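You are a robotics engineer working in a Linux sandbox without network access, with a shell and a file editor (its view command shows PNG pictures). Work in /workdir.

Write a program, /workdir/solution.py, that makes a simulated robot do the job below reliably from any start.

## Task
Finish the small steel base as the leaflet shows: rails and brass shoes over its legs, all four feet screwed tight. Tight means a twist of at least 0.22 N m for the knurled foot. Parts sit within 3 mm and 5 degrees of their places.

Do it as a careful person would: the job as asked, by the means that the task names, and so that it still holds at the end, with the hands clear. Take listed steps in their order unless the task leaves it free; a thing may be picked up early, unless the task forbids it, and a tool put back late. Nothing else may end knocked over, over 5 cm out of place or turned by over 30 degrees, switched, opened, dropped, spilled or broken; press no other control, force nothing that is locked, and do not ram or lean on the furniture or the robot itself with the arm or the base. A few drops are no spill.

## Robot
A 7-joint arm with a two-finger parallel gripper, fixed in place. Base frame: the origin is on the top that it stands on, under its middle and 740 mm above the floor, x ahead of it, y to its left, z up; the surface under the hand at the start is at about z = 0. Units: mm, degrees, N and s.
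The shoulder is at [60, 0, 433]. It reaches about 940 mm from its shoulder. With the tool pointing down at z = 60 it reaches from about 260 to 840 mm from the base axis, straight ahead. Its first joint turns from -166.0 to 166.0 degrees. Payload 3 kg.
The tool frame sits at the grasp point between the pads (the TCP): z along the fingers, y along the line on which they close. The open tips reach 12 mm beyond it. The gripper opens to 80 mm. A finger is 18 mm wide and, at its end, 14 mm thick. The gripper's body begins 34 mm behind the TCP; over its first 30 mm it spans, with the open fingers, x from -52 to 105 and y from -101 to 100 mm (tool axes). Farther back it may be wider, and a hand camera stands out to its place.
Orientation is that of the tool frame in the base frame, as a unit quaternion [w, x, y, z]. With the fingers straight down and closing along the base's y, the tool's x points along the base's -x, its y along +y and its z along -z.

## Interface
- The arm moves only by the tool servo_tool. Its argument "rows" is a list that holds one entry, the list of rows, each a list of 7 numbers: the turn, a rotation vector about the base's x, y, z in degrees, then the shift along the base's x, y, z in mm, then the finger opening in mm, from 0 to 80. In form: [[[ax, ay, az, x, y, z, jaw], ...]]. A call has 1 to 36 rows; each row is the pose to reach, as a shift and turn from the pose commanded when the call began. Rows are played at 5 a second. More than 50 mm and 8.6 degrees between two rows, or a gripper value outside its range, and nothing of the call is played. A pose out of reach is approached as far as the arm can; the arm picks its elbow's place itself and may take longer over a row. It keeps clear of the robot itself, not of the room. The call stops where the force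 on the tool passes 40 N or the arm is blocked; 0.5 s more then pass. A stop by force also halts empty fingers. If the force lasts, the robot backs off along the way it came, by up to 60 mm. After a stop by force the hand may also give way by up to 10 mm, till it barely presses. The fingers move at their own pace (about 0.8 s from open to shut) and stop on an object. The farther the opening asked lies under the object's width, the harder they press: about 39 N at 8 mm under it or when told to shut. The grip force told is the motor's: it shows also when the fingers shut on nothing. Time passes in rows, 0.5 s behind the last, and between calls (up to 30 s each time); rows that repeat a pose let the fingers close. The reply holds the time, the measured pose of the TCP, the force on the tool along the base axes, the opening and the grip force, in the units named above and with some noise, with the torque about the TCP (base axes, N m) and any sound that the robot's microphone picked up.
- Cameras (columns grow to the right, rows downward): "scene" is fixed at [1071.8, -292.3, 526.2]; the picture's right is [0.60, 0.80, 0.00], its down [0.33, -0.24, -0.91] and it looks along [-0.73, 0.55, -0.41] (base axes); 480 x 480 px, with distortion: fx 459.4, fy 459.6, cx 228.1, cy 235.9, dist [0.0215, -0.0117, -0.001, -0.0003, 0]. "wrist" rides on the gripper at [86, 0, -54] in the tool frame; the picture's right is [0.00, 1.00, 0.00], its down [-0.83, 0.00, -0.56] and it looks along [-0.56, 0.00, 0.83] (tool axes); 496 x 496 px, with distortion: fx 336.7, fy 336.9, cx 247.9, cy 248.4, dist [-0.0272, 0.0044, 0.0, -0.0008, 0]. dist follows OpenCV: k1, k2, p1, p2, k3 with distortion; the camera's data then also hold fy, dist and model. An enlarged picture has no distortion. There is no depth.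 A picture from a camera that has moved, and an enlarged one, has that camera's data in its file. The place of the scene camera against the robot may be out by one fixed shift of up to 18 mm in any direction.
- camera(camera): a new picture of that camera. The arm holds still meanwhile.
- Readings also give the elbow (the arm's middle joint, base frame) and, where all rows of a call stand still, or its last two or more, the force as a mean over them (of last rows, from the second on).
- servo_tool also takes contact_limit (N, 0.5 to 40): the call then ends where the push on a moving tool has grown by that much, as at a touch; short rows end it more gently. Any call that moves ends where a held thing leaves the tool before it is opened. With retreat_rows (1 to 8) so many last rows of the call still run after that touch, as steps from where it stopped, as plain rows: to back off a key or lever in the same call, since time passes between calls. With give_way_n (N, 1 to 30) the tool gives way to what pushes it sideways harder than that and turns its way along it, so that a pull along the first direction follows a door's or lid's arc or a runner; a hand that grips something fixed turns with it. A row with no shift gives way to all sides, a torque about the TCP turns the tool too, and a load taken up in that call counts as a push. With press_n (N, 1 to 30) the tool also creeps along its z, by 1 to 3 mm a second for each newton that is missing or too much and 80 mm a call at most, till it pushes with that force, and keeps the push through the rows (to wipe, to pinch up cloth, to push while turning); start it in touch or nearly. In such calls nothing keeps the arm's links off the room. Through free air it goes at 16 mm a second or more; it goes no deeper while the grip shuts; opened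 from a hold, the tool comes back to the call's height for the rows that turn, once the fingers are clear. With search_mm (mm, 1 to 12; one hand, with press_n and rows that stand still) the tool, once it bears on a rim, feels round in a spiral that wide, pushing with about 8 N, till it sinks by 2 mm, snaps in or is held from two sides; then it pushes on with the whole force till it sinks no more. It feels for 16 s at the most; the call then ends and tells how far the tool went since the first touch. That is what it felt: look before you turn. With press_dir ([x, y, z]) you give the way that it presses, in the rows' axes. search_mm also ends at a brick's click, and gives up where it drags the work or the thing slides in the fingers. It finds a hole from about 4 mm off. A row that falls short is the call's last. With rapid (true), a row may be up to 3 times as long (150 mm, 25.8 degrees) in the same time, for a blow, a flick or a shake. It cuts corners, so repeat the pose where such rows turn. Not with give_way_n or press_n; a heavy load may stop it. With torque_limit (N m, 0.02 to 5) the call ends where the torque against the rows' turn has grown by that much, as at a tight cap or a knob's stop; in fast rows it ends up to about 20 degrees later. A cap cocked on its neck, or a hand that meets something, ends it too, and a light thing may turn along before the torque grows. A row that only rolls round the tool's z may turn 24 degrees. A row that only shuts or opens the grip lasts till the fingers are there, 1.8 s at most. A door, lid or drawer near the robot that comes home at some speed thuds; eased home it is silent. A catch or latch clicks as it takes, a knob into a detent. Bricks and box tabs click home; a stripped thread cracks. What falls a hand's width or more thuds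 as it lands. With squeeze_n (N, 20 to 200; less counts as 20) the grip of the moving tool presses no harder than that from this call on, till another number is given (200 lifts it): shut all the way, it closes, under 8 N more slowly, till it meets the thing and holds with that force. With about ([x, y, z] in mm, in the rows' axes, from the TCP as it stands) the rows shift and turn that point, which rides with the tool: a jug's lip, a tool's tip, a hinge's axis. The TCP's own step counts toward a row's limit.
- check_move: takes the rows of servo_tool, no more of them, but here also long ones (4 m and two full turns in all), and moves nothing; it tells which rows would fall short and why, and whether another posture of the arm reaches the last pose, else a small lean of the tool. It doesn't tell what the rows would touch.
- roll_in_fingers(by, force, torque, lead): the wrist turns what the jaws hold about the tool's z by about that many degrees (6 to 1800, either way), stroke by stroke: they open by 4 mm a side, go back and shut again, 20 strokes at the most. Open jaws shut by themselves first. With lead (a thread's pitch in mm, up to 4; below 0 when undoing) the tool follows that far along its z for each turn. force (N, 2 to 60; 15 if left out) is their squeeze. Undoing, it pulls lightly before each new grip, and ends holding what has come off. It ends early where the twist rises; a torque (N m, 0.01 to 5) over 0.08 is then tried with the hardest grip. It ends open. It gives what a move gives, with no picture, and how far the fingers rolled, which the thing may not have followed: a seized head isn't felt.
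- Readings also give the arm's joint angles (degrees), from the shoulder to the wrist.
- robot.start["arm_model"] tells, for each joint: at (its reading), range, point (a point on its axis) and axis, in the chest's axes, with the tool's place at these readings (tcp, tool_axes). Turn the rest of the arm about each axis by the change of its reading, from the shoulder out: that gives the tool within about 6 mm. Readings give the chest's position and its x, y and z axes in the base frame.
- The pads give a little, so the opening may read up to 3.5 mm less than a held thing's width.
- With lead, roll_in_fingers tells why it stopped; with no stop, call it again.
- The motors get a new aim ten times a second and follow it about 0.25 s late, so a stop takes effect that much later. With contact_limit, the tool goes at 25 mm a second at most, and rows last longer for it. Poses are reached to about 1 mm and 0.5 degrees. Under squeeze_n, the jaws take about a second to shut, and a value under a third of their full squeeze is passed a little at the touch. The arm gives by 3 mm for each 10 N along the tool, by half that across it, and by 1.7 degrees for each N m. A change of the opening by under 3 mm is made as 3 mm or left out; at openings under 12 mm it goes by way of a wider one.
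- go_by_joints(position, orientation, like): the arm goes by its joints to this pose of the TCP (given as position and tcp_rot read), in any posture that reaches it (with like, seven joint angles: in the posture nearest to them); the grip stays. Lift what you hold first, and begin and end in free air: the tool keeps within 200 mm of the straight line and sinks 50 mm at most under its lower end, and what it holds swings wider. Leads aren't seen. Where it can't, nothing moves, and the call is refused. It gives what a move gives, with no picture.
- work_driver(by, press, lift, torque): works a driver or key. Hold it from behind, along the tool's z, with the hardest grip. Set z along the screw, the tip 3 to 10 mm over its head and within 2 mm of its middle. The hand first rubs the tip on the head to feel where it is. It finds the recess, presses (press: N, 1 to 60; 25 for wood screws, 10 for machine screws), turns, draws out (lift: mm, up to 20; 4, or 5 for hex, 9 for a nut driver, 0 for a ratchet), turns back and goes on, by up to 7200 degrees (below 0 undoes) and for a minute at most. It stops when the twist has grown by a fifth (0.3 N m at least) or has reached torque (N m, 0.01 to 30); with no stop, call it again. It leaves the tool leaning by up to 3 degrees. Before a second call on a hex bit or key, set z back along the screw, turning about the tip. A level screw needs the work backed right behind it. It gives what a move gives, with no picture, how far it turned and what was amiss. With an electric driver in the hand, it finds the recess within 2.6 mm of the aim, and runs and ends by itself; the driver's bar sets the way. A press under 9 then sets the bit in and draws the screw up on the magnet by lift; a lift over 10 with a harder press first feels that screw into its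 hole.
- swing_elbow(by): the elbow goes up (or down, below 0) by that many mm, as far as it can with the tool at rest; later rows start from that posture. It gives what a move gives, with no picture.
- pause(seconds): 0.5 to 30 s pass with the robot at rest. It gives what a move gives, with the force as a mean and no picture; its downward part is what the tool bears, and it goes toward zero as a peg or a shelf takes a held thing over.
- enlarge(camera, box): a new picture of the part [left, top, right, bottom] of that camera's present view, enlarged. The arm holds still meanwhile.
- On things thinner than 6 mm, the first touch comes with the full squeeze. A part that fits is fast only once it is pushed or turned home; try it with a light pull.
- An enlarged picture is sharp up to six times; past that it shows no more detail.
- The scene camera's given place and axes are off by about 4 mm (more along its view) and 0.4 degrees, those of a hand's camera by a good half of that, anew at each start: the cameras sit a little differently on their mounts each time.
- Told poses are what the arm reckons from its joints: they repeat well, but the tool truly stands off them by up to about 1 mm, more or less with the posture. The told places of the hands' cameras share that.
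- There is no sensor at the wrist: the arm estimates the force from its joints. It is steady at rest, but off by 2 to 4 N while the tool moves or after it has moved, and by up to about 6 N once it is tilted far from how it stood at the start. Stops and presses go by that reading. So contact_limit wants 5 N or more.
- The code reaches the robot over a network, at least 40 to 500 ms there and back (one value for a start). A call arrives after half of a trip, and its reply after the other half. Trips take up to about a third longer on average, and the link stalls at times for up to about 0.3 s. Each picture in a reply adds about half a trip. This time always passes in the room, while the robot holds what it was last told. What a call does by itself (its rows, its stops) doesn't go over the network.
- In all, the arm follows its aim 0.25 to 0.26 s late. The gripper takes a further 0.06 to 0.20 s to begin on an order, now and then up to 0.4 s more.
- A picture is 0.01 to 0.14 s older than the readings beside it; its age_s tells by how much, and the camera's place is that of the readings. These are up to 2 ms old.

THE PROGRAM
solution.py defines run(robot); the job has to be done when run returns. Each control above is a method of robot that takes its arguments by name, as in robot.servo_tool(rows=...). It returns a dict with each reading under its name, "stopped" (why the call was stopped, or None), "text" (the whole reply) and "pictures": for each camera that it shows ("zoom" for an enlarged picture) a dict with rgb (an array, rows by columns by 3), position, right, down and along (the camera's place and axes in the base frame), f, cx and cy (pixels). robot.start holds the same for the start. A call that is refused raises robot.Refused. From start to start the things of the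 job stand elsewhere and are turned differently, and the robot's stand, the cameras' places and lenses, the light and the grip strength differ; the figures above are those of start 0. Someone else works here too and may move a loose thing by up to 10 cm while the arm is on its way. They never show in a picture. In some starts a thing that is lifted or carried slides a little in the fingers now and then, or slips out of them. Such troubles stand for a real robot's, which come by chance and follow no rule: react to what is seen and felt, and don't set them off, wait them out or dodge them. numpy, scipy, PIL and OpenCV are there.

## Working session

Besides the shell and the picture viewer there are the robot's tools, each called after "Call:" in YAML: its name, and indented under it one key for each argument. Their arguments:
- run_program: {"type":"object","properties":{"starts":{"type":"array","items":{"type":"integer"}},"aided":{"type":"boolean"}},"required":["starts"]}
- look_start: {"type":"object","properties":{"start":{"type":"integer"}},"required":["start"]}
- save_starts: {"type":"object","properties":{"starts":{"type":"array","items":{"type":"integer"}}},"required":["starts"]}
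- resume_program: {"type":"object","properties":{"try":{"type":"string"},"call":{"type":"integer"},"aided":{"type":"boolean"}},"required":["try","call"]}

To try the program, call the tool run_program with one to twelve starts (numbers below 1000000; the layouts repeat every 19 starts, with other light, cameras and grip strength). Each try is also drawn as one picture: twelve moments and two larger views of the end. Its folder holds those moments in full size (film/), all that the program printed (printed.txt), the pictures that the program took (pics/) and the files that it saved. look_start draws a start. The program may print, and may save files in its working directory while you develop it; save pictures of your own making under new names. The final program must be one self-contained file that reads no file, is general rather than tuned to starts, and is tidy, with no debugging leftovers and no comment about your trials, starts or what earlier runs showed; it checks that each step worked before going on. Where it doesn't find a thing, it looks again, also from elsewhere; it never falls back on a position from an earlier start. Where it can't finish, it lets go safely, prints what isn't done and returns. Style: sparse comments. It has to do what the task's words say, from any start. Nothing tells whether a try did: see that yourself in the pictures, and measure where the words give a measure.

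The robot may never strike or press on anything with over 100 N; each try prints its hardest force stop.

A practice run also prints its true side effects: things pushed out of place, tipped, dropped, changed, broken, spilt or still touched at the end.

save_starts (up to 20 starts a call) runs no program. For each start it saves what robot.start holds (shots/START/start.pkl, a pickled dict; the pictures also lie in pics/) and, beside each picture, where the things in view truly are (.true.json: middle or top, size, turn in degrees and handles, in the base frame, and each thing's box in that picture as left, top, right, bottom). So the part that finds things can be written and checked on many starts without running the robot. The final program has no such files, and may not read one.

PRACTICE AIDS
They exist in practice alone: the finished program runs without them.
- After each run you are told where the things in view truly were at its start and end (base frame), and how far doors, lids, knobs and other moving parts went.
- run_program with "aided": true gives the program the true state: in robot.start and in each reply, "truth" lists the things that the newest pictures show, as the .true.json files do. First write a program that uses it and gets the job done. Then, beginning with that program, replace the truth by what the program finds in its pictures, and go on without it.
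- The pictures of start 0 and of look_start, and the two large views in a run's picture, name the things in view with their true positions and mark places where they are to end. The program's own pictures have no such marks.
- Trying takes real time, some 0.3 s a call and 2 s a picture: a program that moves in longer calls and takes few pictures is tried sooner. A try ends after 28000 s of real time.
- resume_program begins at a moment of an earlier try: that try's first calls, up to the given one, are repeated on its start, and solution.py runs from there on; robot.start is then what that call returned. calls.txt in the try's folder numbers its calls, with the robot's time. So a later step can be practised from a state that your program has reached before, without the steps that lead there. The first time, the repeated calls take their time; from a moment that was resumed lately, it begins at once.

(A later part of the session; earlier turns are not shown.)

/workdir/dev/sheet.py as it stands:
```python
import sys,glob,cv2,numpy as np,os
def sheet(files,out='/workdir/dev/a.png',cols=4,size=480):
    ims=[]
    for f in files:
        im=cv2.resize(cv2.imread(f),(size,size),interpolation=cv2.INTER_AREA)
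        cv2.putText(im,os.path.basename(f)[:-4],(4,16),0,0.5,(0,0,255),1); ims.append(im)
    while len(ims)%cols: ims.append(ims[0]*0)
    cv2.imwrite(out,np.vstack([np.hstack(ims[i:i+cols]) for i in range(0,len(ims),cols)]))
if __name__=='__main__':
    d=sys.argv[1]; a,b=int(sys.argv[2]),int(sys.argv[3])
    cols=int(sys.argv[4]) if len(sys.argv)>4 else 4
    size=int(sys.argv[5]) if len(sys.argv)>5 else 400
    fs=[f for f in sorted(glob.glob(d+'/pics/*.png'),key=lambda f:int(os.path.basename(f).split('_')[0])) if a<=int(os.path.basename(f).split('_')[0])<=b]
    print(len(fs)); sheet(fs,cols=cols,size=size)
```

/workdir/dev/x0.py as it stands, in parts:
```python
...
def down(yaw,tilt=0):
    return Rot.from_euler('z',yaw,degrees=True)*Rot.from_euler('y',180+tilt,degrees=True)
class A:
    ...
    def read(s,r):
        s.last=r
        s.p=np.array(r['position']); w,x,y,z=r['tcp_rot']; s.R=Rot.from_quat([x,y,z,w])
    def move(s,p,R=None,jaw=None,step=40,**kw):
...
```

View /workdir/dev/a.png

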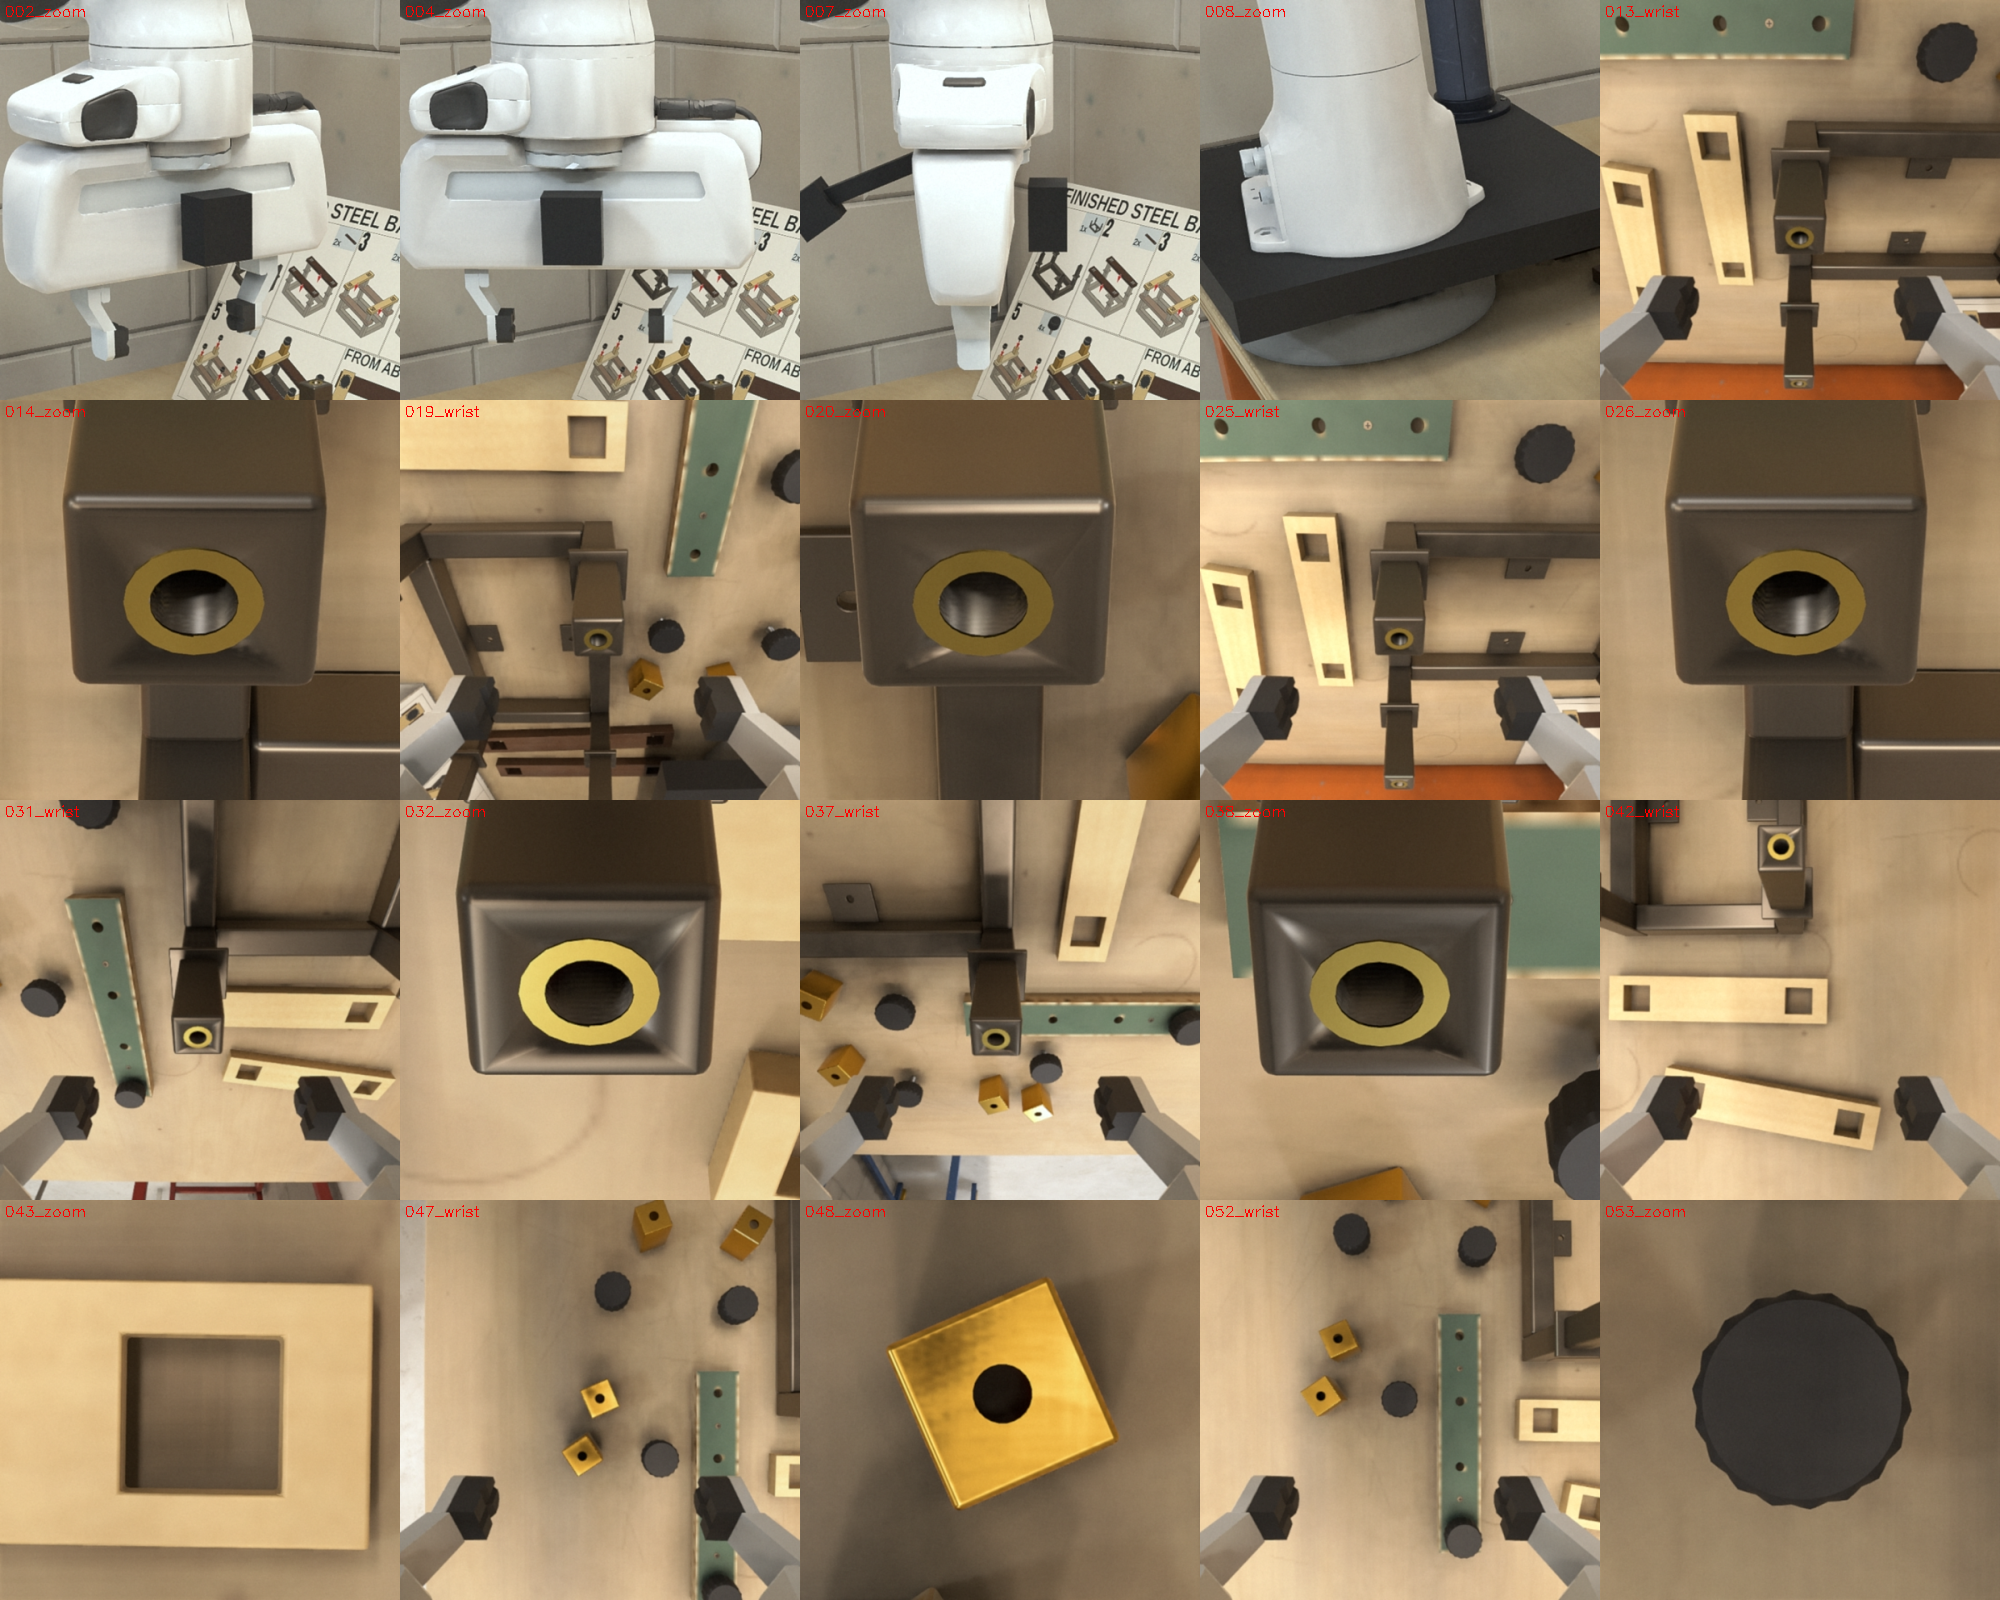

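```bash
cd /workdir; cat > dev/v0.py <<'E'
import numpy as np, cv2, pickle
def project(p,P):
    d=np.asarray(P,float)-p['position']; z=d@p['along']; x=d@p['right']/z; y=d@p['down']/z
    if p.get('dist') is not None:
        k1,k2,p1,p2,k3=p['dist']; r2=x*x+y*y; k=1+r2*(k1+r2*(k2+r2*k3))
        x,y=x*k+2*p1*x*y+p2*(r2+2*x*x), y*k+p1*(r2+2*y*y)+2*p2*x*y
    return np.stack([p['cx']+p['f']*x,p['cy']+p.get('fy',p['f'])*y],-1)
def ortho(p,c,half,res):
    g=np.arange(-half,half+res/2,res)
    X,Y=np.meshgrid(g+c[0],g+c[1]); uv=project(p,np.stack([X,Y,0*X+c[2]],-1)).astype(np.float32)
    return cv2.remap(p['rgb'],uv[...,0],uv[...,1],cv2.INTER_LINEAR)
E
cat > dev/t.py <<'E'
from v0 import *
L=pickle.load(open('../runs/004_start0/log.pkl','rb'))
for p in L:
    if p['tag']=='legz':
        o=ortho(p,[425,295,140],20,0.05).astype(float)
        m=((o[...,1]-o[...,2])>40)&(o[...,0]-o[...,1]<45)
        n,l,st,ce=cv2.connectedComponentsWithStats(m.astype(np.uint8))
        i=1+np.argmin(np.linalg.norm(ce[1:]-400,axis=1)+1e3*(st[1:,4]<5000))
        cs,h=cv2.findContours((l==i).astype(np.uint8),cv2.RETR_CCOMP,cv2.CHAIN_APPROX_NONE)
        cs=sorted(cs,key=len)[-2:]
        e=[cv2.fitEllipse(c) for c in cs]
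        R=p['R']; cam=R.T@(p['position']-p['tcp'])
        print([(np.round(np.array(x[0])*.05-20,2),np.round(np.array(x[1])*.05,2)) for x in e],np.round(R[:,0],2),np.round(cam,2),np.round(R.T@p['along'],4),np.round(R.T@p['right'],4))
        g=o[400-5:405].mean((0,2)); d=np.abs(np.gradient(cv2.GaussianBlur(g[None],(0,0),2)[0]))
        print('  x edges',np.argmax(d[:220])*.05-20,(600+np.argmax(d[600:]))*.05-20)
        g=o[:,400-5:405].mean((1,2)); d=np.abs(np.gradient(cv2.GaussianBlur(g[None],(0,0),2)[0]))
        print('  y edges',np.argmax(d[:220])*.05-20,(600+np.argmax(d[600:]))*.05-20)
ims=[]
for p,c in zip([p for p in L if p['tag']=='topz'],[[502,462,14],[419,87,34.5],[478,147,35]]):
    o=ortho(p,c,30,0.1).copy()
    for k in range(0,601,50): o[k,::3]=[0,0,255]; o[::3,k]=[0,0,255]
    ims.append(o)
cv2.imwrite('a.png',np.hstack(ims)[...,::-1])
print({k:v for k,v in L[5].items() if k!='rgb'})
E
cd dev; python3 t.py; cat ../runs/004_start0/printed.txt | head -6
```

```text
[(array([0.61, 0.16]), array([8.33, 8.37])), (array([0.63, 0.13]), array([12.92, 13.04]))] [ 0.01 -1.    0.  ] [ 84.93   0.14 -53.74] [-5.616e-01  1.000e-04  8.273e-01] [-0.0014  1.     -0.001 ]
  x edges -18.6 18.650000000000006
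  y edges -11.049999999999999 18.15
[(array([-0.57,  1.85]), array([8.42, 8.49])), (array([-0.52,  1.84]), array([12.93, 13.06]))] [ 1. -0. -0.] [ 85.99  -1.11 -54.28] [-0.5627  0.001   0.8267] [ 6.e-04  1.e+00 -9.e-04]
  x edges -11.25 10.450000000000003
  y edges -18.4 18.900000000000006
[(array([0.77, 0.12]), array([8.3 , 8.35])), (array([0.78, 0.08]), array([12.9 , 13.03]))] [ 0.   -1.    0.01] [ 84.41  -0.31 -53.72] [-0.5615  0.0015  0.8274] [ 0.0011  1.     -0.0011]
  x edges -18.35 19.1
  y edges -11.1 17.9
[(array([-1.21, -1.04]), array([8.11, 8.21])), (array([-1.23, -1.07]), array([13.09, 13.13]))] [-1.  0.  0.] [ 85.81   0.71 -53.93] [-0.5616 -0.001   0.8275] [-4.e-04  1.e+00  9.e-04]
  x edges -12.149999999999999 16.9
  y edges -18.8 18.650000000000006
[(array([-2.06,  0.5 ]), array([8.28, 8.3 ])), (array([-2.03,  0.51]), array([13.03, 13.11]))] [-0.  1. -0.] [ 8.652e+01  2.000e-02 -5.412e+01] [-0.5616 -0.0011  0.8273] [3.0e-04 1.0e+00 1.6e-03]
  x edges -18.95 18.650000000000006
  y edges -10.1 11.450000000000003
{'position': array([426. , 210.9, 234.3]), 'right': array([-1.0e+00, -7.1e-03, -4.0e-04]), 'down': array([-0.0061,  0.8298,  0.5581]), 'along': array([-0.0037,  0.5581, -0.8297]), 'f': 1666.1, 'cx': 242.3, 'cy': 21.8, 'age_s': 0.014, 'tag': 'legz', 'tcp': array([425.5, 295.6, 180.2]), 'R': array([[ 0.00848337, -0.99996299,  0.0014324 ],
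       [-0.99995499, -0.00848937, -0.00423718],
       [ 0.00424919, -0.00139639, -0.99999   ]]), 'q': [34.6, 15.8, 3.9, 142.8, -3.5, 21.5, -48.8]}
move 3 err [-0.2 -0.7 -0.5] [0.   0.11 0.  ] [17.5, -11.1, -4.2, 147.7, -1.1, 43.5, 14.2] [2.3, -1.1, -0.8] None 1.5
move 5 err [0.5 0.7 0.5] [-0.14 -0.07 -0.18] [13.6, -11.1, -0.1, 147.5, -0.2, 43.7, 50.6] [2.9, -0.8, 0.1] None 4.0
move 12 err [-0.4  0.3  0.3] [0.05 0.15 0.29] [21.7, -11.2, -8.4, 147.5, -2.3, 43.8, -38.4] [1.1, -0.7, 0.6] None 8.0
move 7 err [ 0.6 -0.3  0.3] [-0.24 -0.08 -0.16] [34.7, 15.7, 3.8, 142.9, -3.4, 21.5, -48.5] [1.3, -0.7, 0.5] None 12.3
move 1 err [-1.   0.2 -1. ] [ 0.49  0.   -0.16] [34.1, 15.8, 4.4, 143.3, -2.4, 20.7, -49.4] [2.3, -0.5, 2.1] None 14.2
move 1 err [0.5 0.6 0.2] [-0.24 -0.08  0.49] [34.6, 15.8, 3.9, 142.8, -3.5, 21.5, -48.8] [0.4, -1.3, 1.0] None 15.3
```

View /workdir/dev/a.png

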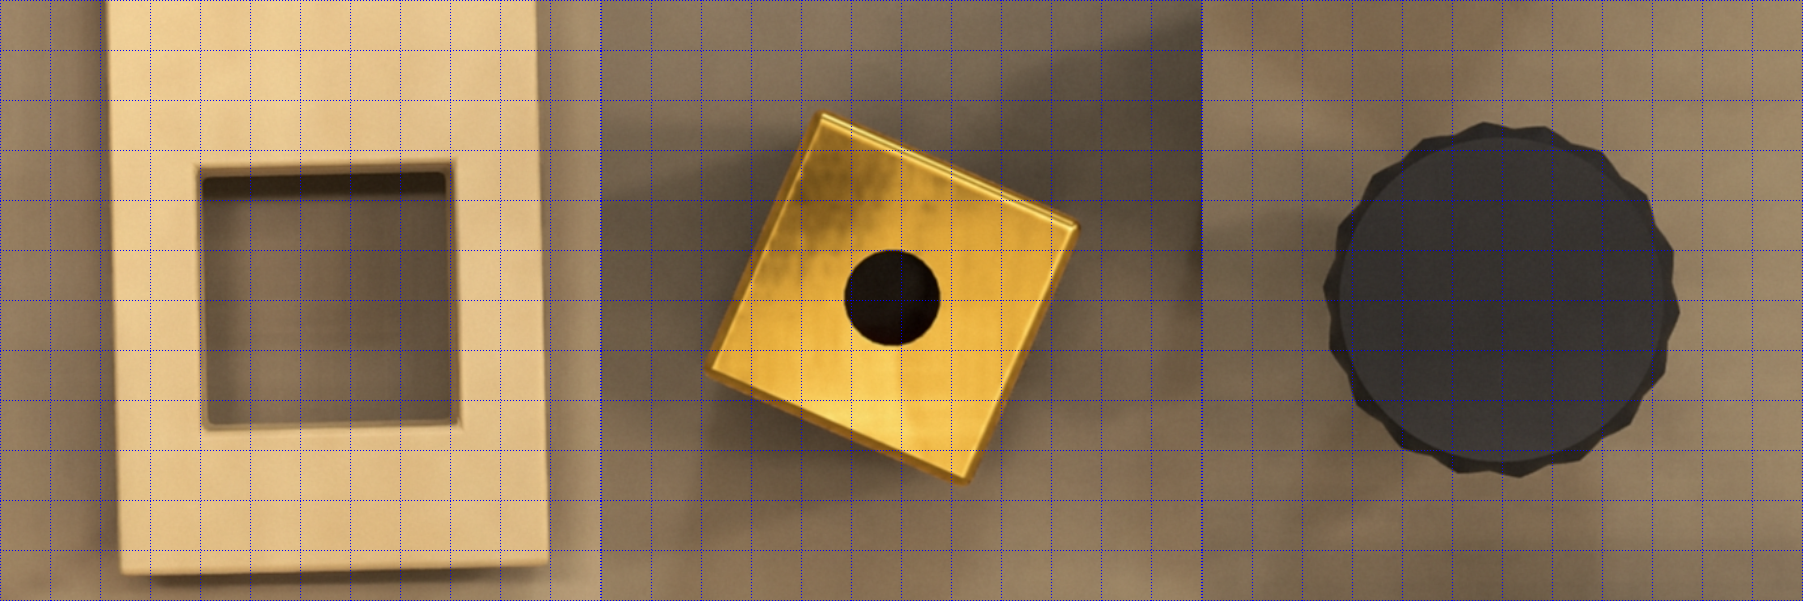

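```bash
cd /workdir; cat dev/x0.py > solution.py; cat >> solution.py <<'E'
def run(robot):
    a=A(robot)
    P=np.array([480,100,200.])
    a.move(P,down(0))
    def go(tag,rows,**kw):
        r=robot.servo_tool(rows=[[list(map(float,x))+[80] for x in rows]],**kw); a.read(r); show(tag,r)
    def show(tag,r):
        print(tag,np.round(a.p-P,1),np.round(np.degrees((a.R*down(0).inv()).as_rotvec()),2),r['joint angles'],r['wrist_force'],r['t'])
    for i in range(3):
        r=robot.pause(seconds=1); a.read(r); show('pause',r)
    for i in range(5): go('zero',[[0]*6])
    for i in range(3): go('zero5',[[0]*6]*5)
    for i in range(6): go('x+.3',[[0,0,0,.3,0,0]])
    for i in range(6): go('x-.3',[[0,0,0,-.3,0,0]])
    for i in range(5): go('rz+.2',[[0,0,.2,0,0,0]])
    for i in range(5): go('rz-.2',[[0,0,-.2,0,0,0]])
    for i in range(5): go('z-3',[[0,0,0,0,0,-3]])
    for i in range(5): go('z-3c',[[0,0,0,0,0,-1],[0,0,0,0,0,-2],[0,0,0,0,0,-3]],contact_limit=6)
    for i in range(5): go('z-1p',[[0,0,0,0,0,0]],press_n=3)
E
```

```text
(no output)
```

Call:
run_program:
  starts: [4]

```text
start 4: the program ran to its end; ended at 51 s after 49 calls; force stops 0; side effects: none; picture: runs/005_start4/film.png
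truly, at the start (base frame, mm): long walnut rail middle [694.0, 106.0, 7.0], turned -92.0 degrees; long walnut rail middle [763.0, 105.0, 7.0], turned -90.0 degrees; short maple rail middle [312.0, -43.0, 7.0], turned -90.0 degrees; short maple rail middle [242.0, -107.0, 7.0], turned -93.0 degrees; brass leg shoe middle [567.0, 165.0, 17.0], turned -125.0 degrees; brass leg shoe middle [450.0, 289.0, 17.0], turned -65.0 degrees; brass leg shoe middle [576.0, 300.0, 17.0], turned 107.0 degrees; brass leg shoe middle [508.0, 173.0, 17.0], turned -153.0 degrees; knurled foot middle [299.0, 295.0, 18.0], turned 95.0 degrees; knurled foot middle [573.0, 244.0, 18.0], turned -83.0 degrees; knurled foot middle [391.0, 312.0, 18.0], turned 7.0 degrees; knurled foot middle [231.0, 264.0, 18.0], turned -137.0 degrees; small steel base middle [500.0, 25.0, 70.0], turned 180.0 degrees
truly, at the end (base frame, mm): long walnut rail middle [694.0, 106.0, 7.0], turned -92.0 degrees; long walnut rail middle [763.0, 105.0, 7.0], turned -90.0 degrees; short maple rail middle [312.0, -43.0, 7.0], turned -90.0 degrees; short maple rail middle [242.0, -107.0, 7.0], turned -93.0 degrees; brass leg shoe middle [567.0, 165.0, 17.0], turned -125.0 degrees; brass leg shoe middle [450.0, 289.0, 17.0], turned -65.0 degrees; brass leg shoe middle [576.0, 300.0, 17.0], turned 107.0 degrees; brass leg shoe middle [508.0, 173.0, 17.0], turned -153.0 degrees; knurled foot middle [299.0, 295.0, 18.0], turned 95.0 degrees; knurled foot middle [573.0, 244.0, 18.0], turned -83.0 degrees; knurled foot middle [391.0, 312.0, 18.0], turned 7.0 degrees; knurled foot middle [231.0, 264.0, 18.0], turned -137.0 degrees; small steel base middle [500.0, 25.0, 70.0], turned 180.0 degrees
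21.5, 13.6] [-0.5, 0.1, 0.0] 27.3
rz+.2 [ 0.3  0.  -0.2] [-0.    0.    0.46] [12.3, 8.2, 1.0, 150.3, -0.4, 21.5, 13.1] [-1.1, -0.1, -0.3] 28.2
rz+.2 [ 0.3  0.  -0.2] [-0.    0.    0.46] [12.3, 8.2, 1.0, 150.3, -0.4, 21.5, 13.1] [-1.1, 0.0, -0.3] 29.1
rz+.2 [ 0.3  0.  -0.2] [-0.    0.    0.46] [12.3, 8.2, 1.0, 150.3, -0.4, 21.5, 13.1] [-1.1, 0.0, -0.3] 29.9
rz+.2 [ 0.3  0.  -0.2] [-0.    0.    1.03] [12.2, 8.2, 1.1, 150.3, -0.4, 21.5, 12.6] [0.7, -0.8, -1.1] 30.8
rz-.2 [ 0.3  0.  -0.2] [-0.    0.    1.03] [12.2, 8.2, 1.1, 150.3, -0.4, 21.5, 12.7] [0.7, -0.8, -1.1] 31.7
rz-.2 [ 0.3  0.  -0.2] [-0.    0.    0.46] [12.3, 8.2, 1.0, 150.3, -0.4, 21.4, 13.2] [-0.3, 0.4, -1.0] 32.6
rz-.2 [ 0.3  0.  -0.2] [-0.    0.    0.46] [12.3, 8.2, 1.0, 150.3, -0.4, 21.4, 13.1] [-0.2, 0.5, -0.9] 33.5
rz-.2 [ 0.3  0.  -0.2] [-0.    0.    0.46] [12.3, 8.2, 1.0, 150.3, -0.4, 21.4, 13.1] [-0.3, 0.4, -0.9] 34.3
rz-.2 [ 0.3  0.  -0.3] [0. 0. 0.] [12.4, 8.2, 0.9, 150.3, -0.4, 21.4, 13.6] [1.0, 2.2, -0.8] 35.2
z-3 [ 0.1 -0.3 -3.2] [0. 0. 0.] [12.4, 8.7, 0.9, 150.3, -0.4, 21.0, 13.6] [-0.9, 0.5, -0.3] 36.1
z-3 [ 0.  -0.2 -5.9] [0. 0. 0.] [12.4, 9.2, 0.9, 150.3, -0.4, 20.5, 13.7] [-0.6, -1.0, 0.8] 37.0
z-3 [-0.1 -0.4 -9.1] [0. 0. 0.] [12.4, 9.7, 0.9, 150.3, -0.5, 20.0, 13.7] [-2.2, -0.4, -0.6] 37.9
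z-3 [  0.   -0.2 -12. ] [0. 0. 0.] [12.4, 10.2, 0.9, 150.2, -0.5, 19.5, 13.7] [-0.6, 0.3, -0.8] 38.8
z-3 [ -0.3  -0.3 -14.8] [0. 0. 0.] [12.4, 10.7, 0.9, 150.2, -0.5, 19.1, 13.7] [0.5, 1.5, 0.9] 39.6
z-3c [ -0.2  -0.3 -17.6] [0. 0. 0.] [12.4, 11.3, 0.9, 150.1, -0.5, 18.6, 13.7] [0.5, 0.7, 0.3] 40.9
z-3c [  0.    0.1 -20.9] [0. 0. 0.] [12.4, 11.9, 0.9, 150.0, -0.6, 18.1, 13.8] [-0.4, -0.1, 1.5] 42.2
z-3c [  0.2  -0.1 -23.9] [0. 0. 0.] [12.4, 12.4, 0.8, 149.9, -0.6, 17.7, 13.8] [-0.8, 0.0, 1.8] 43.5
z-3c [  0.3  -0.2 -26.9] [0. 0. 0.] [12.4, 13.0, 0.8, 149.8, -0.6, 17.2, 13.8] [-1.8, -1.2, 0.4] 44.7
z-3c [  0.4  -0.1 -30.2] [0. 0. 0.] [12.4, 13.6, 0.8, 149.7, -0.7, 16.7, 13.8] [-0.6, 0.9, -0.7] 46.0
z-1p [  0.4   0.  -31.1] [0. 0. 0.] [12.4, 13.8, 0.8, 149.6, -0.7, 16.6, 13.8] [-0.4, 0.0, 0.8] 46.9
z-1p [  0.4  -0.3 -32.2] [0. 0. 0.] [12.4, 14.0, 0.8, 149.6, -0.7, 16.4, 13.8] [-0.5, 0.9, 1.6] 47.8
z-1p [  0.4  -0.3 -32.1] [0. 0. 0.] [12.4, 13.9, 0.8, 149.6, -0.7, 16.4, 13.8] [-0.4, 1.0, 1.7] 48.7
z-1p [  0.3  -0.3 -33.2] [0. 0. 0.] [12.4, 14.1, 0.8, 149.6, -0.7, 16.3, 13.9] [-1.0, 0.1, 0.1] 49.6
z-1p [  0.3  -0.1 -34.4] [0. 0. 0.] [12.4, 14.3, 0.8, 149.5, -0.7, 16.1, 13.9] [1.0, 1.2, 1.7] 50.5
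```

```bash
cd /workdir; head -27 runs/005_start4/printed.txt
```

```text
move 3 err [-0.5  0.4 -0.4] [0. 0. 0.] [12.4, 8.2, 0.9, 150.5, -0.4, 21.3, 13.7] [-1.4, -0.2, -0.7] None 1.2
pause [-0.2  0.2  0. ] [0. 0. 0.] [12.4, 8.1, 0.9, 150.4, -0.4, 21.4, 13.7] [-1.4, -0.3, -0.7] 2.9
pause [-0.2  0.2  0. ] [0. 0. 0.] [12.4, 8.1, 0.9, 150.4, -0.4, 21.4, 13.7] [-1.4, -0.3, -0.7] 4.5
pause [-0.3  0.2  0. ] [0. 0. 0.] [12.4, 8.1, 0.9, 150.4, -0.4, 21.4, 13.7] [-1.4, -0.2, -0.6] 6.2
zero [-0.3  0.2  0. ] [0. 0. 0.] [12.4, 8.1, 0.9, 150.4, -0.4, 21.4, 13.7] [-1.4, -0.3, -0.7] 7.1
zero [-0.3  0.2  0. ] [0. 0. 0.] [12.4, 8.1, 0.9, 150.4, -0.4, 21.4, 13.7] [-1.4, -0.3, -0.7] 8.0
zero [-0.2  0.2  0. ] [0. 0. 0.] [12.4, 8.1, 0.9, 150.4, -0.4, 21.4, 13.7] [-1.4, -0.3, -0.6] 8.9
zero [-0.2  0.2  0. ] [0. 0. 0.] [12.4, 8.1, 0.9, 150.4, -0.4, 21.4, 13.7] [-1.3, -0.2, -0.6] 9.8
zero [-0.2  0.2  0. ] [0. 0. 0.] [12.4, 8.1, 0.9, 150.4, -0.4, 21.4, 13.7] [-1.3, -0.2, -0.7] 10.7
zero5 [-0.2  0.2  0. ] [0. 0. 0.] [12.4, 8.1, 0.9, 150.4, -0.4, 21.4, 13.7] [-1.4, -0.3, -0.6] 12.4
zero5 [-0.2  0.2  0. ] [0. 0. 0.] [12.4, 8.1, 0.9, 150.4, -0.4, 21.4, 13.7] [-1.4, -0.2, -0.6] 14.0
zero5 [-0.2  0.2  0. ] [0. 0. 0.] [12.4, 8.1, 0.9, 150.4, -0.4, 21.4, 13.7] [-1.4, -0.3, -0.6] 15.7
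x+.3 [-0.2  0.2  0. ] [0. 0. 0.] [12.4, 8.1, 0.9, 150.4, -0.4, 21.4, 13.7] [-1.4, -0.3, -0.6] 16.6
x+.3 [ 0.6 -0.5 -0.3] [0. 0. 0.] [12.3, 8.2, 0.9, 150.3, -0.3, 21.5, 13.6] [-3.1, 0.7, 0.7] 17.5
x+.3 [ 0.5 -0.2 -0.2] [0. 0. 0.] [12.4, 8.2, 0.9, 150.3, -0.4, 21.5, 13.6] [-2.9, 0.9, 0.5] 18.4
x+.3 [ 1.8  0.2 -0.3] [0. 0. 0.] [12.4, 8.4, 0.9, 150.1, -0.4, 21.6, 13.6] [-2.9, 0.2, -1.3] 19.3
x+.3 [ 1.5  0.1 -0.1] [0. 0. 0.] [12.4, 8.3, 0.9, 150.1, -0.4, 21.6, 13.6] [-2.3, 0.5, -0.9] 20.1
x+.3 [ 1.5  0.1 -0.1] [0. 0. 0.] [12.4, 8.3, 0.9, 150.1, -0.4, 21.6, 13.6] [-2.2, 0.4, -0.9] 21.1
x-.3 [ 1.5  0.1 -0.1] [0. 0. 0.] [12.4, 8.3, 0.9, 150.1, -0.4, 21.6, 13.6] [-2.3, 0.4, -0.8] 21.9
x-.3 [ 1.5  0.1 -0.1] [0. 0. 0.] [12.4, 8.3, 0.9, 150.1, -0.4, 21.6, 13.6] [-2.3, 0.4, -0.9] 22.9
x-.3 [ 1.5  0.1 -0.1] [0. 0. 0.] [12.4, 8.3, 0.9, 150.1, -0.4, 21.6, 13.6] [-2.3, 0.4, -0.9] 23.7
x-.3 [ 1.5  0.1 -0.1] [0. 0. 0.] [12.4, 8.3, 0.9, 150.1, -0.4, 21.6, 13.6] [-2.2, 0.4, -1.0] 24.6
x-.3 [ 0.3  0.  -0.1] [0. 0. 0.] [12.4, 8.2, 0.9, 150.3, -0.4, 21.5, 13.6] [-0.5, 0.1, 0.0] 25.5
x-.3 [ 0.3  0.  -0.2] [0. 0. 0.] [12.4, 8.2, 0.9, 150.3, -0.4, 21.5, 13.6] [-0.5, 0.1, -0.1] 26.4
rz+.2 [ 0.3  0.  -0.2] [0. 0. 0.] [12.4, 8.2, 0.9, 150.3, -0.4, 21.5, 13.6] [-0.5, 0.1, 0.0] 27.3
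rz+.2 [ 0.3  0.  -0.2] [-0.    0.    0.46] [12.3, 8.2, 1.0, 150.3, -0.4, 21.5, 13.1] [-1.1, -0.1, -0.3] 28.2
rz+.2 [ 0.3  0.  -0.2] [-0.    0.    0.46] [12.3, 8.2, 1.0, 150.3, -0.4, 21.5, 13.1] [-1.1, 0.0, -0.3] 29.1
```

```bash
cd /workdir; cat > dev/x1.py <<'E'
import numpy as np, cv2, json, time, pickle
from scipy.spatial.transform import Rotation as Rot
def rz(a): return Rot.from_euler('z',a,degrees=True)
def ry(a): return Rot.from_euler('y',a,degrees=True)
def down(yaw,tilt=0): return rz(yaw)*ry(180+tilt)
def wrap(a,period=360.): return (a+period/2)%period-period/2
class A:
    def __init__(s,robot):
        s.r=robot; s.read(robot.start); s.p,s.R=s.at.copy(),s.rot; s.jaw=80; s.log=[]; s.truth={}
        s.ax=np.array([60.,0,0])
    def read(s,r):
        s.last=r
        s.at=np.array(r['position']); w,x,y,z=r['tcp_rot']; s.rot=Rot.from_quat([x,y,z,w])
    def play(s,poses,**kw):
        for i in range(0,len(poses),36):
            ch=poses[i:i+36]
            rows=[[*np.degrees((R*s.R.inv()).as_rotvec()),*(p-s.p),s.jaw] for p,R in ch]
            r=s.r.servo_tool(rows=[[list(map(float,x)) for x in rows]],**kw); s.read(r)
            s.p,s.R=ch[-1]
            print('move',len(ch),'err',np.round(s.at-s.p,1),np.round(np.degrees((s.rot*s.R.inv()).as_rotvec()),2),r['joint angles'],r['wrist_force'],r['stopped'],r['t'])
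    def polar(s,p,R):
        d=p-s.ax; az=np.degrees(np.arctan2(d[1],d[0]))
        L=rz(-az)*R*ry(180)
        q=L.as_quat(); tw=np.degrees(2*np.arctan2(q[2],q[3])); tw=wrap(tw-45)+45
        return np.r_[np.hypot(d[0],d[1]),az,p[2],tw,(L*rz(-tw)).as_rotvec()]
    def unpolar(s,v):
        return s.ax+rz(v[1]).apply([v[0],0,v[2]]), rz(v[1])*Rot.from_rotvec(v[4:])*rz(v[3])*ry(180)
    def sweep(s,p,R):
        a,b=s.polar(s.p,s.R),s.polar(np.array(p,float),R)
        n=1
        while True:
            P=[s.unpolar(a+(b-a)*i/n) for i in range(n+1)]
            if all(np.linalg.norm(x[0]-y[0])<45 and np.degrees((x[1]*y[1].inv()).magnitude())<8 for x,y in zip(P,P[1:])): break
            n+=1
        s.play(P[1:])
    def pic(s,box=None,cam='wrist',tag=''):
        r=s.r.camera(camera=cam) if box is None else s.r.enlarge(camera=cam,box=[int(b) for b in box])
        p=list(r['pictures'].values())[0]
        s.log.append(dict(p,tag=tag,tcp=s.at.copy(),R=s.rot.as_matrix(),q=s.last['joint angles'],truth=r.get('truth')))
        return p
    def save(s): pickle.dump(s.log,open('log.pkl','wb'))
E
cat dev/x1.py > solution.py; cat >> solution.py <<'E'
def run(robot):
    a=A(robot)
    a.sweep([*a.p[:2],450],a.R)
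    for az in (-55,15,85):
        R=down(az+180,34)
        c=a.ax+rz(az).apply([520,0,700])
        a.sweep(c-R.apply([86,0,-54]),R)
        a.pic(tag='wide')
        for u in (0,226):
            for v in (0,226):
                a.pic([u,v,u+270,v+270],tag='quad')
    a.save()
E
```

```text
(no output)
```

Call:
run_program:
  starts: [14]
  aided: true

```text
start 14: the program ran to its end; ended at 27 s after 19 calls; force stops 0; side effects: none; picture: runs/006_start14/film.png
truly, at the start (base frame, mm): long walnut rail middle [671.0, 343.0, 7.0], turned -46.0 degrees; long walnut rail middle [708.0, 449.0, 7.0], turned -48.0 degrees; short maple rail middle [429.0, -23.0, 7.0], turned -46.0 degrees; short maple rail middle [367.0, -68.0, 7.0], turned -46.0 degrees; brass leg shoe middle [471.0, 310.0, 17.0], turned -83.0 degrees; brass leg shoe middle [253.0, 246.0, 17.0], turned 157.0 degrees; brass leg shoe middle [421.0, 255.0, 17.0], turned -43.0 degrees; brass leg shoe middle [165.0, 119.0, 17.0], turned -27.0 degrees; knurled foot middle [325.0, 284.0, 18.0], turned 131.0 degrees; knurled foot middle [423.0, 377.0, 18.0], turned -85.0 degrees; knurled foot middle [210.0, 182.0, 18.0], turned -84.0 degrees; knurled foot middle [352.0, 196.0, 22.0], turned 174.0 degrees; small steel base middle [548.0, 159.0, 70.0], turned -135.0 degrees
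truly, at the end (base frame, mm): long walnut rail middle [671.0, 343.0, 7.0], turned -46.0 degrees; long walnut rail middle [708.0, 449.0, 7.0], turned -48.0 degrees; short maple rail middle [429.0, -23.0, 7.0], turned -46.0 degrees; short maple rail middle [367.0, -68.0, 7.0], turned -46.0 degrees; brass leg shoe middle [471.0, 310.0, 17.0], turned -83.0 degrees; brass leg shoe middle [253.0, 246.0, 17.0], turned 157.0 degrees; brass leg shoe middle [421.0, 255.0, 17.0], turned -43.0 degrees; brass leg shoe middle [165.0, 119.0, 17.0], turned -27.0 degrees; knurled foot middle [325.0, 284.0, 18.0], turned 131.0 degrees; knurled foot middle [423.0, 377.0, 18.0], turned -85.0 degrees; knurled foot middle [210.0, 182.0, 18.0], turned -84.0 degrees; knurled foot middle [352.0, 196.0, 22.0], turned 174.0 degrees
move 4 err [-0.8  0.4  0.5] [-0.   -0.11  0.  ] [2.5, -25.0, 1.8, 141.3, 0.9, 63.5, 3.8] [1.7, -0.6, -1.1] None 1.7
move 18 err [-0.5 -0.1  0.1] [-0.16  0.19  0.4 ] [0.7, -47.4, -41.5, 133.7, -47.1, 56.3, -147.4] [1.2, -3.5, 0.8] None 6.4
move 13 err [-0.2 -1.   0.1] [-0.12 -0.14 -0.02] [46.1, -36.9, -25.5, 136.1, -25.9, 45.6, -161.5] [0.3, -4.0, 3.3] None 14.7
move 13 err [ 1.1 -0.4  0.2] [-0.09 -0.15 -0.05] [90.7, -33.0, -4.9, 136.8, -4.9, 42.3, -176.6] [1.2, 0.0, 0.3] None 22.5
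```

```bash
cd /workdir; python3 dev/sheet.py runs/006_start14 1 99 5 360
```

```text
15
```

View /workdir/dev/a.png

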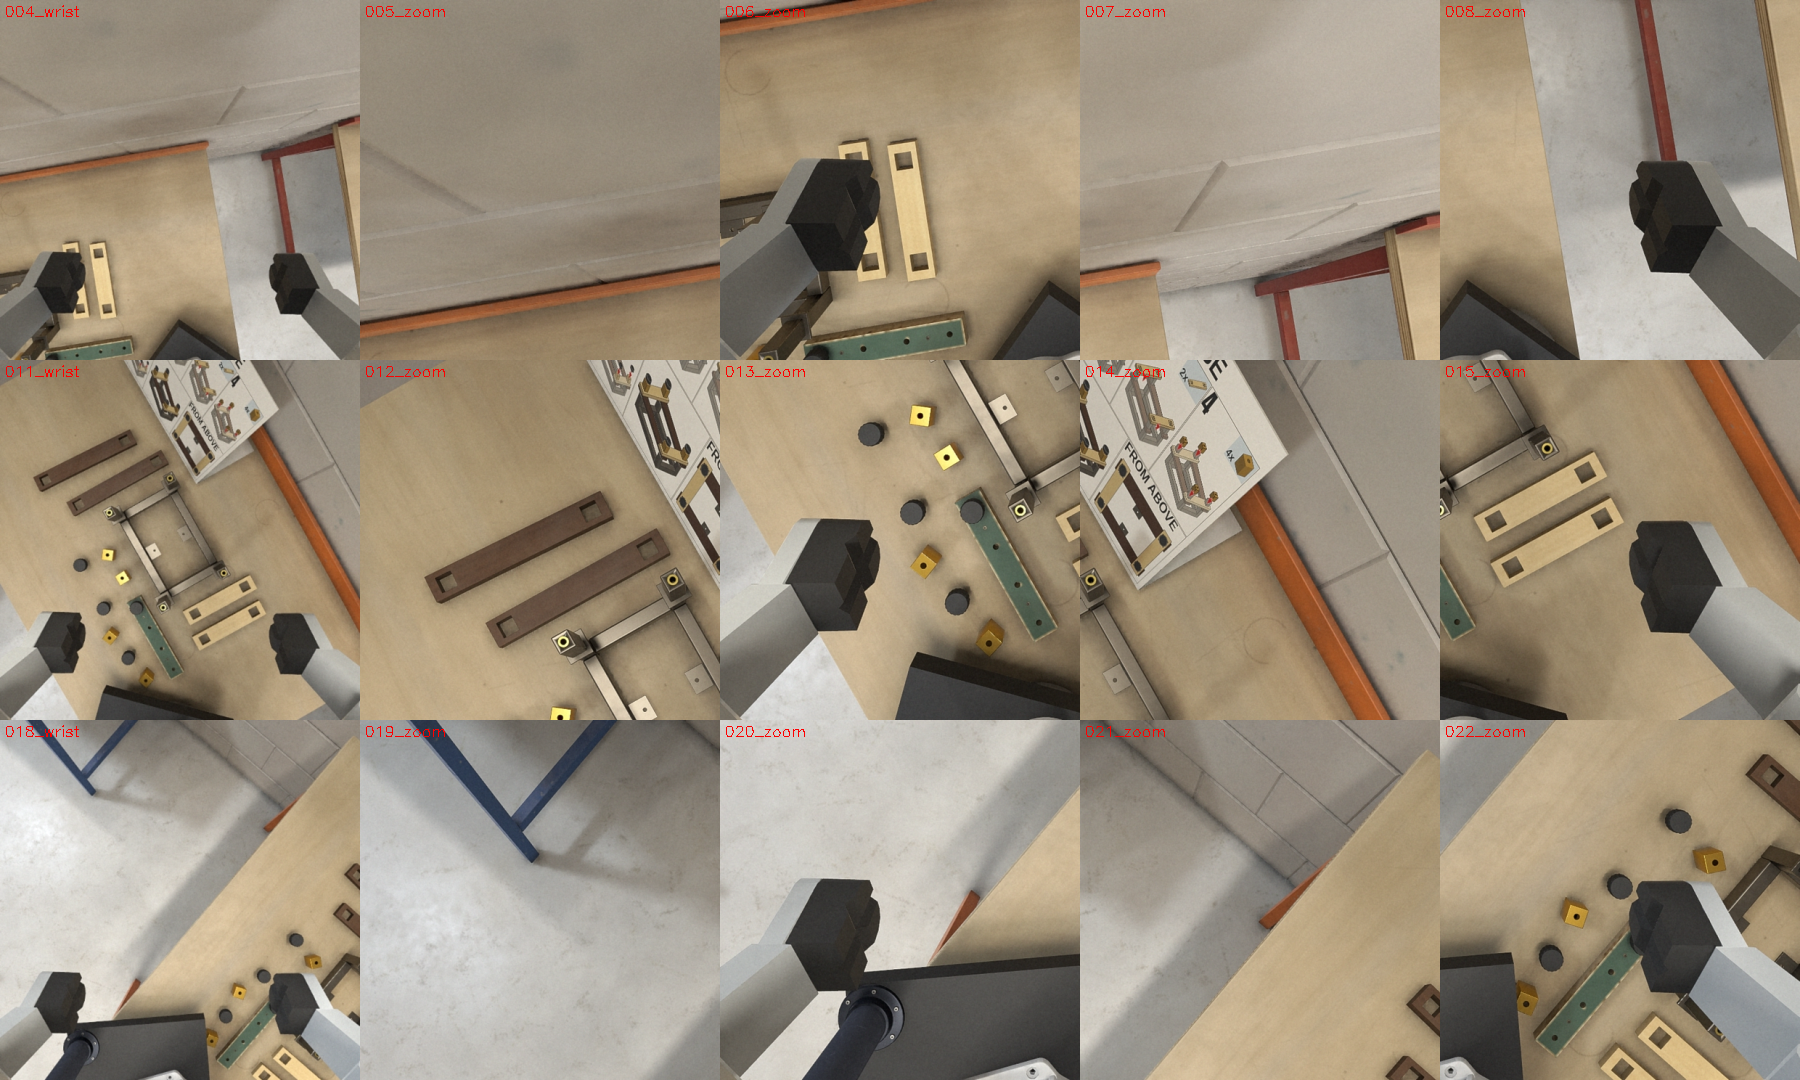

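```bash
cd /workdir/dev; cat > t.py <<'E'
from v0 import *
import json
for s in range(19):
    d=pickle.load(open(f'../shots/{s}/start.pkl','rb')); p=d['pictures']['scene']
    t=json.load(open(f'../shots/{s}/pics/000_scene.true.json'))['things']
    b=[x for x in t if 'base' in x['name']]
    if not b: continue
    b=b[0]; a=np.radians(b['yaw']); R=np.array([[np.cos(a),np.sin(a)],[-np.sin(a),np.cos(a)]])
    out=[]
    for z in (0,100):
        P=p['position']+p['along']*(z-p['position'][2])/p['along'][2]
        out.append(np.round(R@(P[:2]-b['centre'][:2])))
    print(s,out,np.round(P),'hand',np.round(R@(np.array(d['position'][:2])-b['centre'][:2])),'robot',np.round(R@(-np.array(b['centre'][:2]))),'cam',np.round(R@(p['position'][:2]-b['centre'][:2])),p['position'][2])
L=pickle.load(open('../runs/006_start14/log.pkl','rb'))
def ray(p,u,v):
    d=p['along']+p['right']*(u-p['cx'])/p['f']+p['down']*(v-p['cy'])/p['f']; return p['position'],d/np.linalg.norm(d)
def tri(rs):
    A=sum(np.eye(3)-np.outer(d,d) for o,d in rs); b=sum((np.eye(3)-np.outer(d,d))@o for o,d in rs); return np.linalg.solve(A,b)
ims=[]
for p in (L[5],L[10],L[0]):
    o=ortho(p,[0,0,100],300,1).copy()
    for k in range(0,601,50): o[k,::3]=[0,0,255]; o[::3,k]=[0,0,255]
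    ims.append(o)
d=pickle.load(open(f'../shots/5/start.pkl','rb')); 
for s in (5,3,1):
    p=pickle.load(open(f'../shots/{s}/start.pkl','rb'))['pictures']['scene']
    o=ortho(p,[0,0,100],300,1).copy()
    for k in range(0,601,50): o[k,::3]=[0,0,255]; o[::3,k]=[0,0,255]
    ims.append(o)
cv2.imwrite('a.png',np.vstack([np.hstack(ims[:3]),np.hstack(ims[3:])])[...,::-1])
E
python3 t.py
```

```text
0 [array([-168.,   36.]), array([ 10., -97.])] [310. 278. 100.] hand [ 164. -169.] robot [-300. -375.] cam [ 772. -667.] 526.2
1 [array([-40., -52.]), array([-41., -76.])] [523. 101. 100.] hand [ -98. -354.] robot [ 400. -375.] cam [ -45. -322.] 1140.9
2 [array([-194.,  120.]), array([ 21., -33.])] [321. 342. 100.] hand [ 23. -12.] robot [-300. -375.] cam [1347. -974.] 717.6
4 [array([-182.,  -29.]), array([ -29., -129.])] [529. 154. 100.] hand [-26. -74.] robot [500.  25.] cam [ 705. -610.] 582.5
5 [array([-329.,  118.]), array([-75., -37.])] [ 575. -138.  100.] hand [50.  5.] robot [ 500. -175.] cam [1416. -950.] 688.2
6 [array([ -88., -102.]), array([ -90., -120.])] [597. 237. 100.] hand [207.  -4.] robot [ 500. -375.] cam [-108. -310.] 1147.9
7 [array([-33., -61.]), array([-48., -94.])] [515. 259. 100.] hand [  15. -285.] robot [ 500. -275.] cam [-245. -523.] 1404.2
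10 [array([ -97., -143.]), array([-102., -168.])] [501. 350. 100.] hand [ -23. -126.] robot [ 500. -275.] cam [-163. -514.] 1494.7
11 [array([-130.,   79.]), array([ 23., -64.])] [423. 311. 100.] hand [-256.   32.] robot [-400. -375.] cam [ 718. -711.] 554.5
12 [array([ -23., -100.]), array([ -17., -139.])] [461. 270. 100.] hand [ -46. -148.] robot [ 500. -275.] cam [  60. -648.] 1406.3
13 [array([-453.,  173.]), array([-144.,  -87.])] [644. -88. 100.] hand [  19. -111.] robot [ 500. -175.] cam [ 709. -804.] 376.0
14 [array([ -91., -101.]), array([-101., -140.])] [520. 330. 100.] hand [145.  35.] robot [ 500. -275.] cam [-203. -526.] 1076.8
15 [array([-263.,  -21.]), array([ -57., -115.])] [343. 260. 100.] hand [-209.   -2.] robot [-400. -375.] cam [1094. -641.] 659.8
16 [array([-209.,  -96.]), array([  36., -217.])] [ 429. -227.  100.] hand [32. -0.] robot [500. -74.] cam [ 785. -589.] 406.5
17 [array([  14., -112.]), array([  18., -149.])] [501. 180. 100.] hand [283.  59.] robot [ 500. -375.] cam [  58. -524.] 1124.1
18 [array([ -96., -138.]), array([-101., -154.])] [511. 339. 100.] hand [  -8. -215.] robot [ 500. -275.] cam [-157. -322.] 1184.2
```

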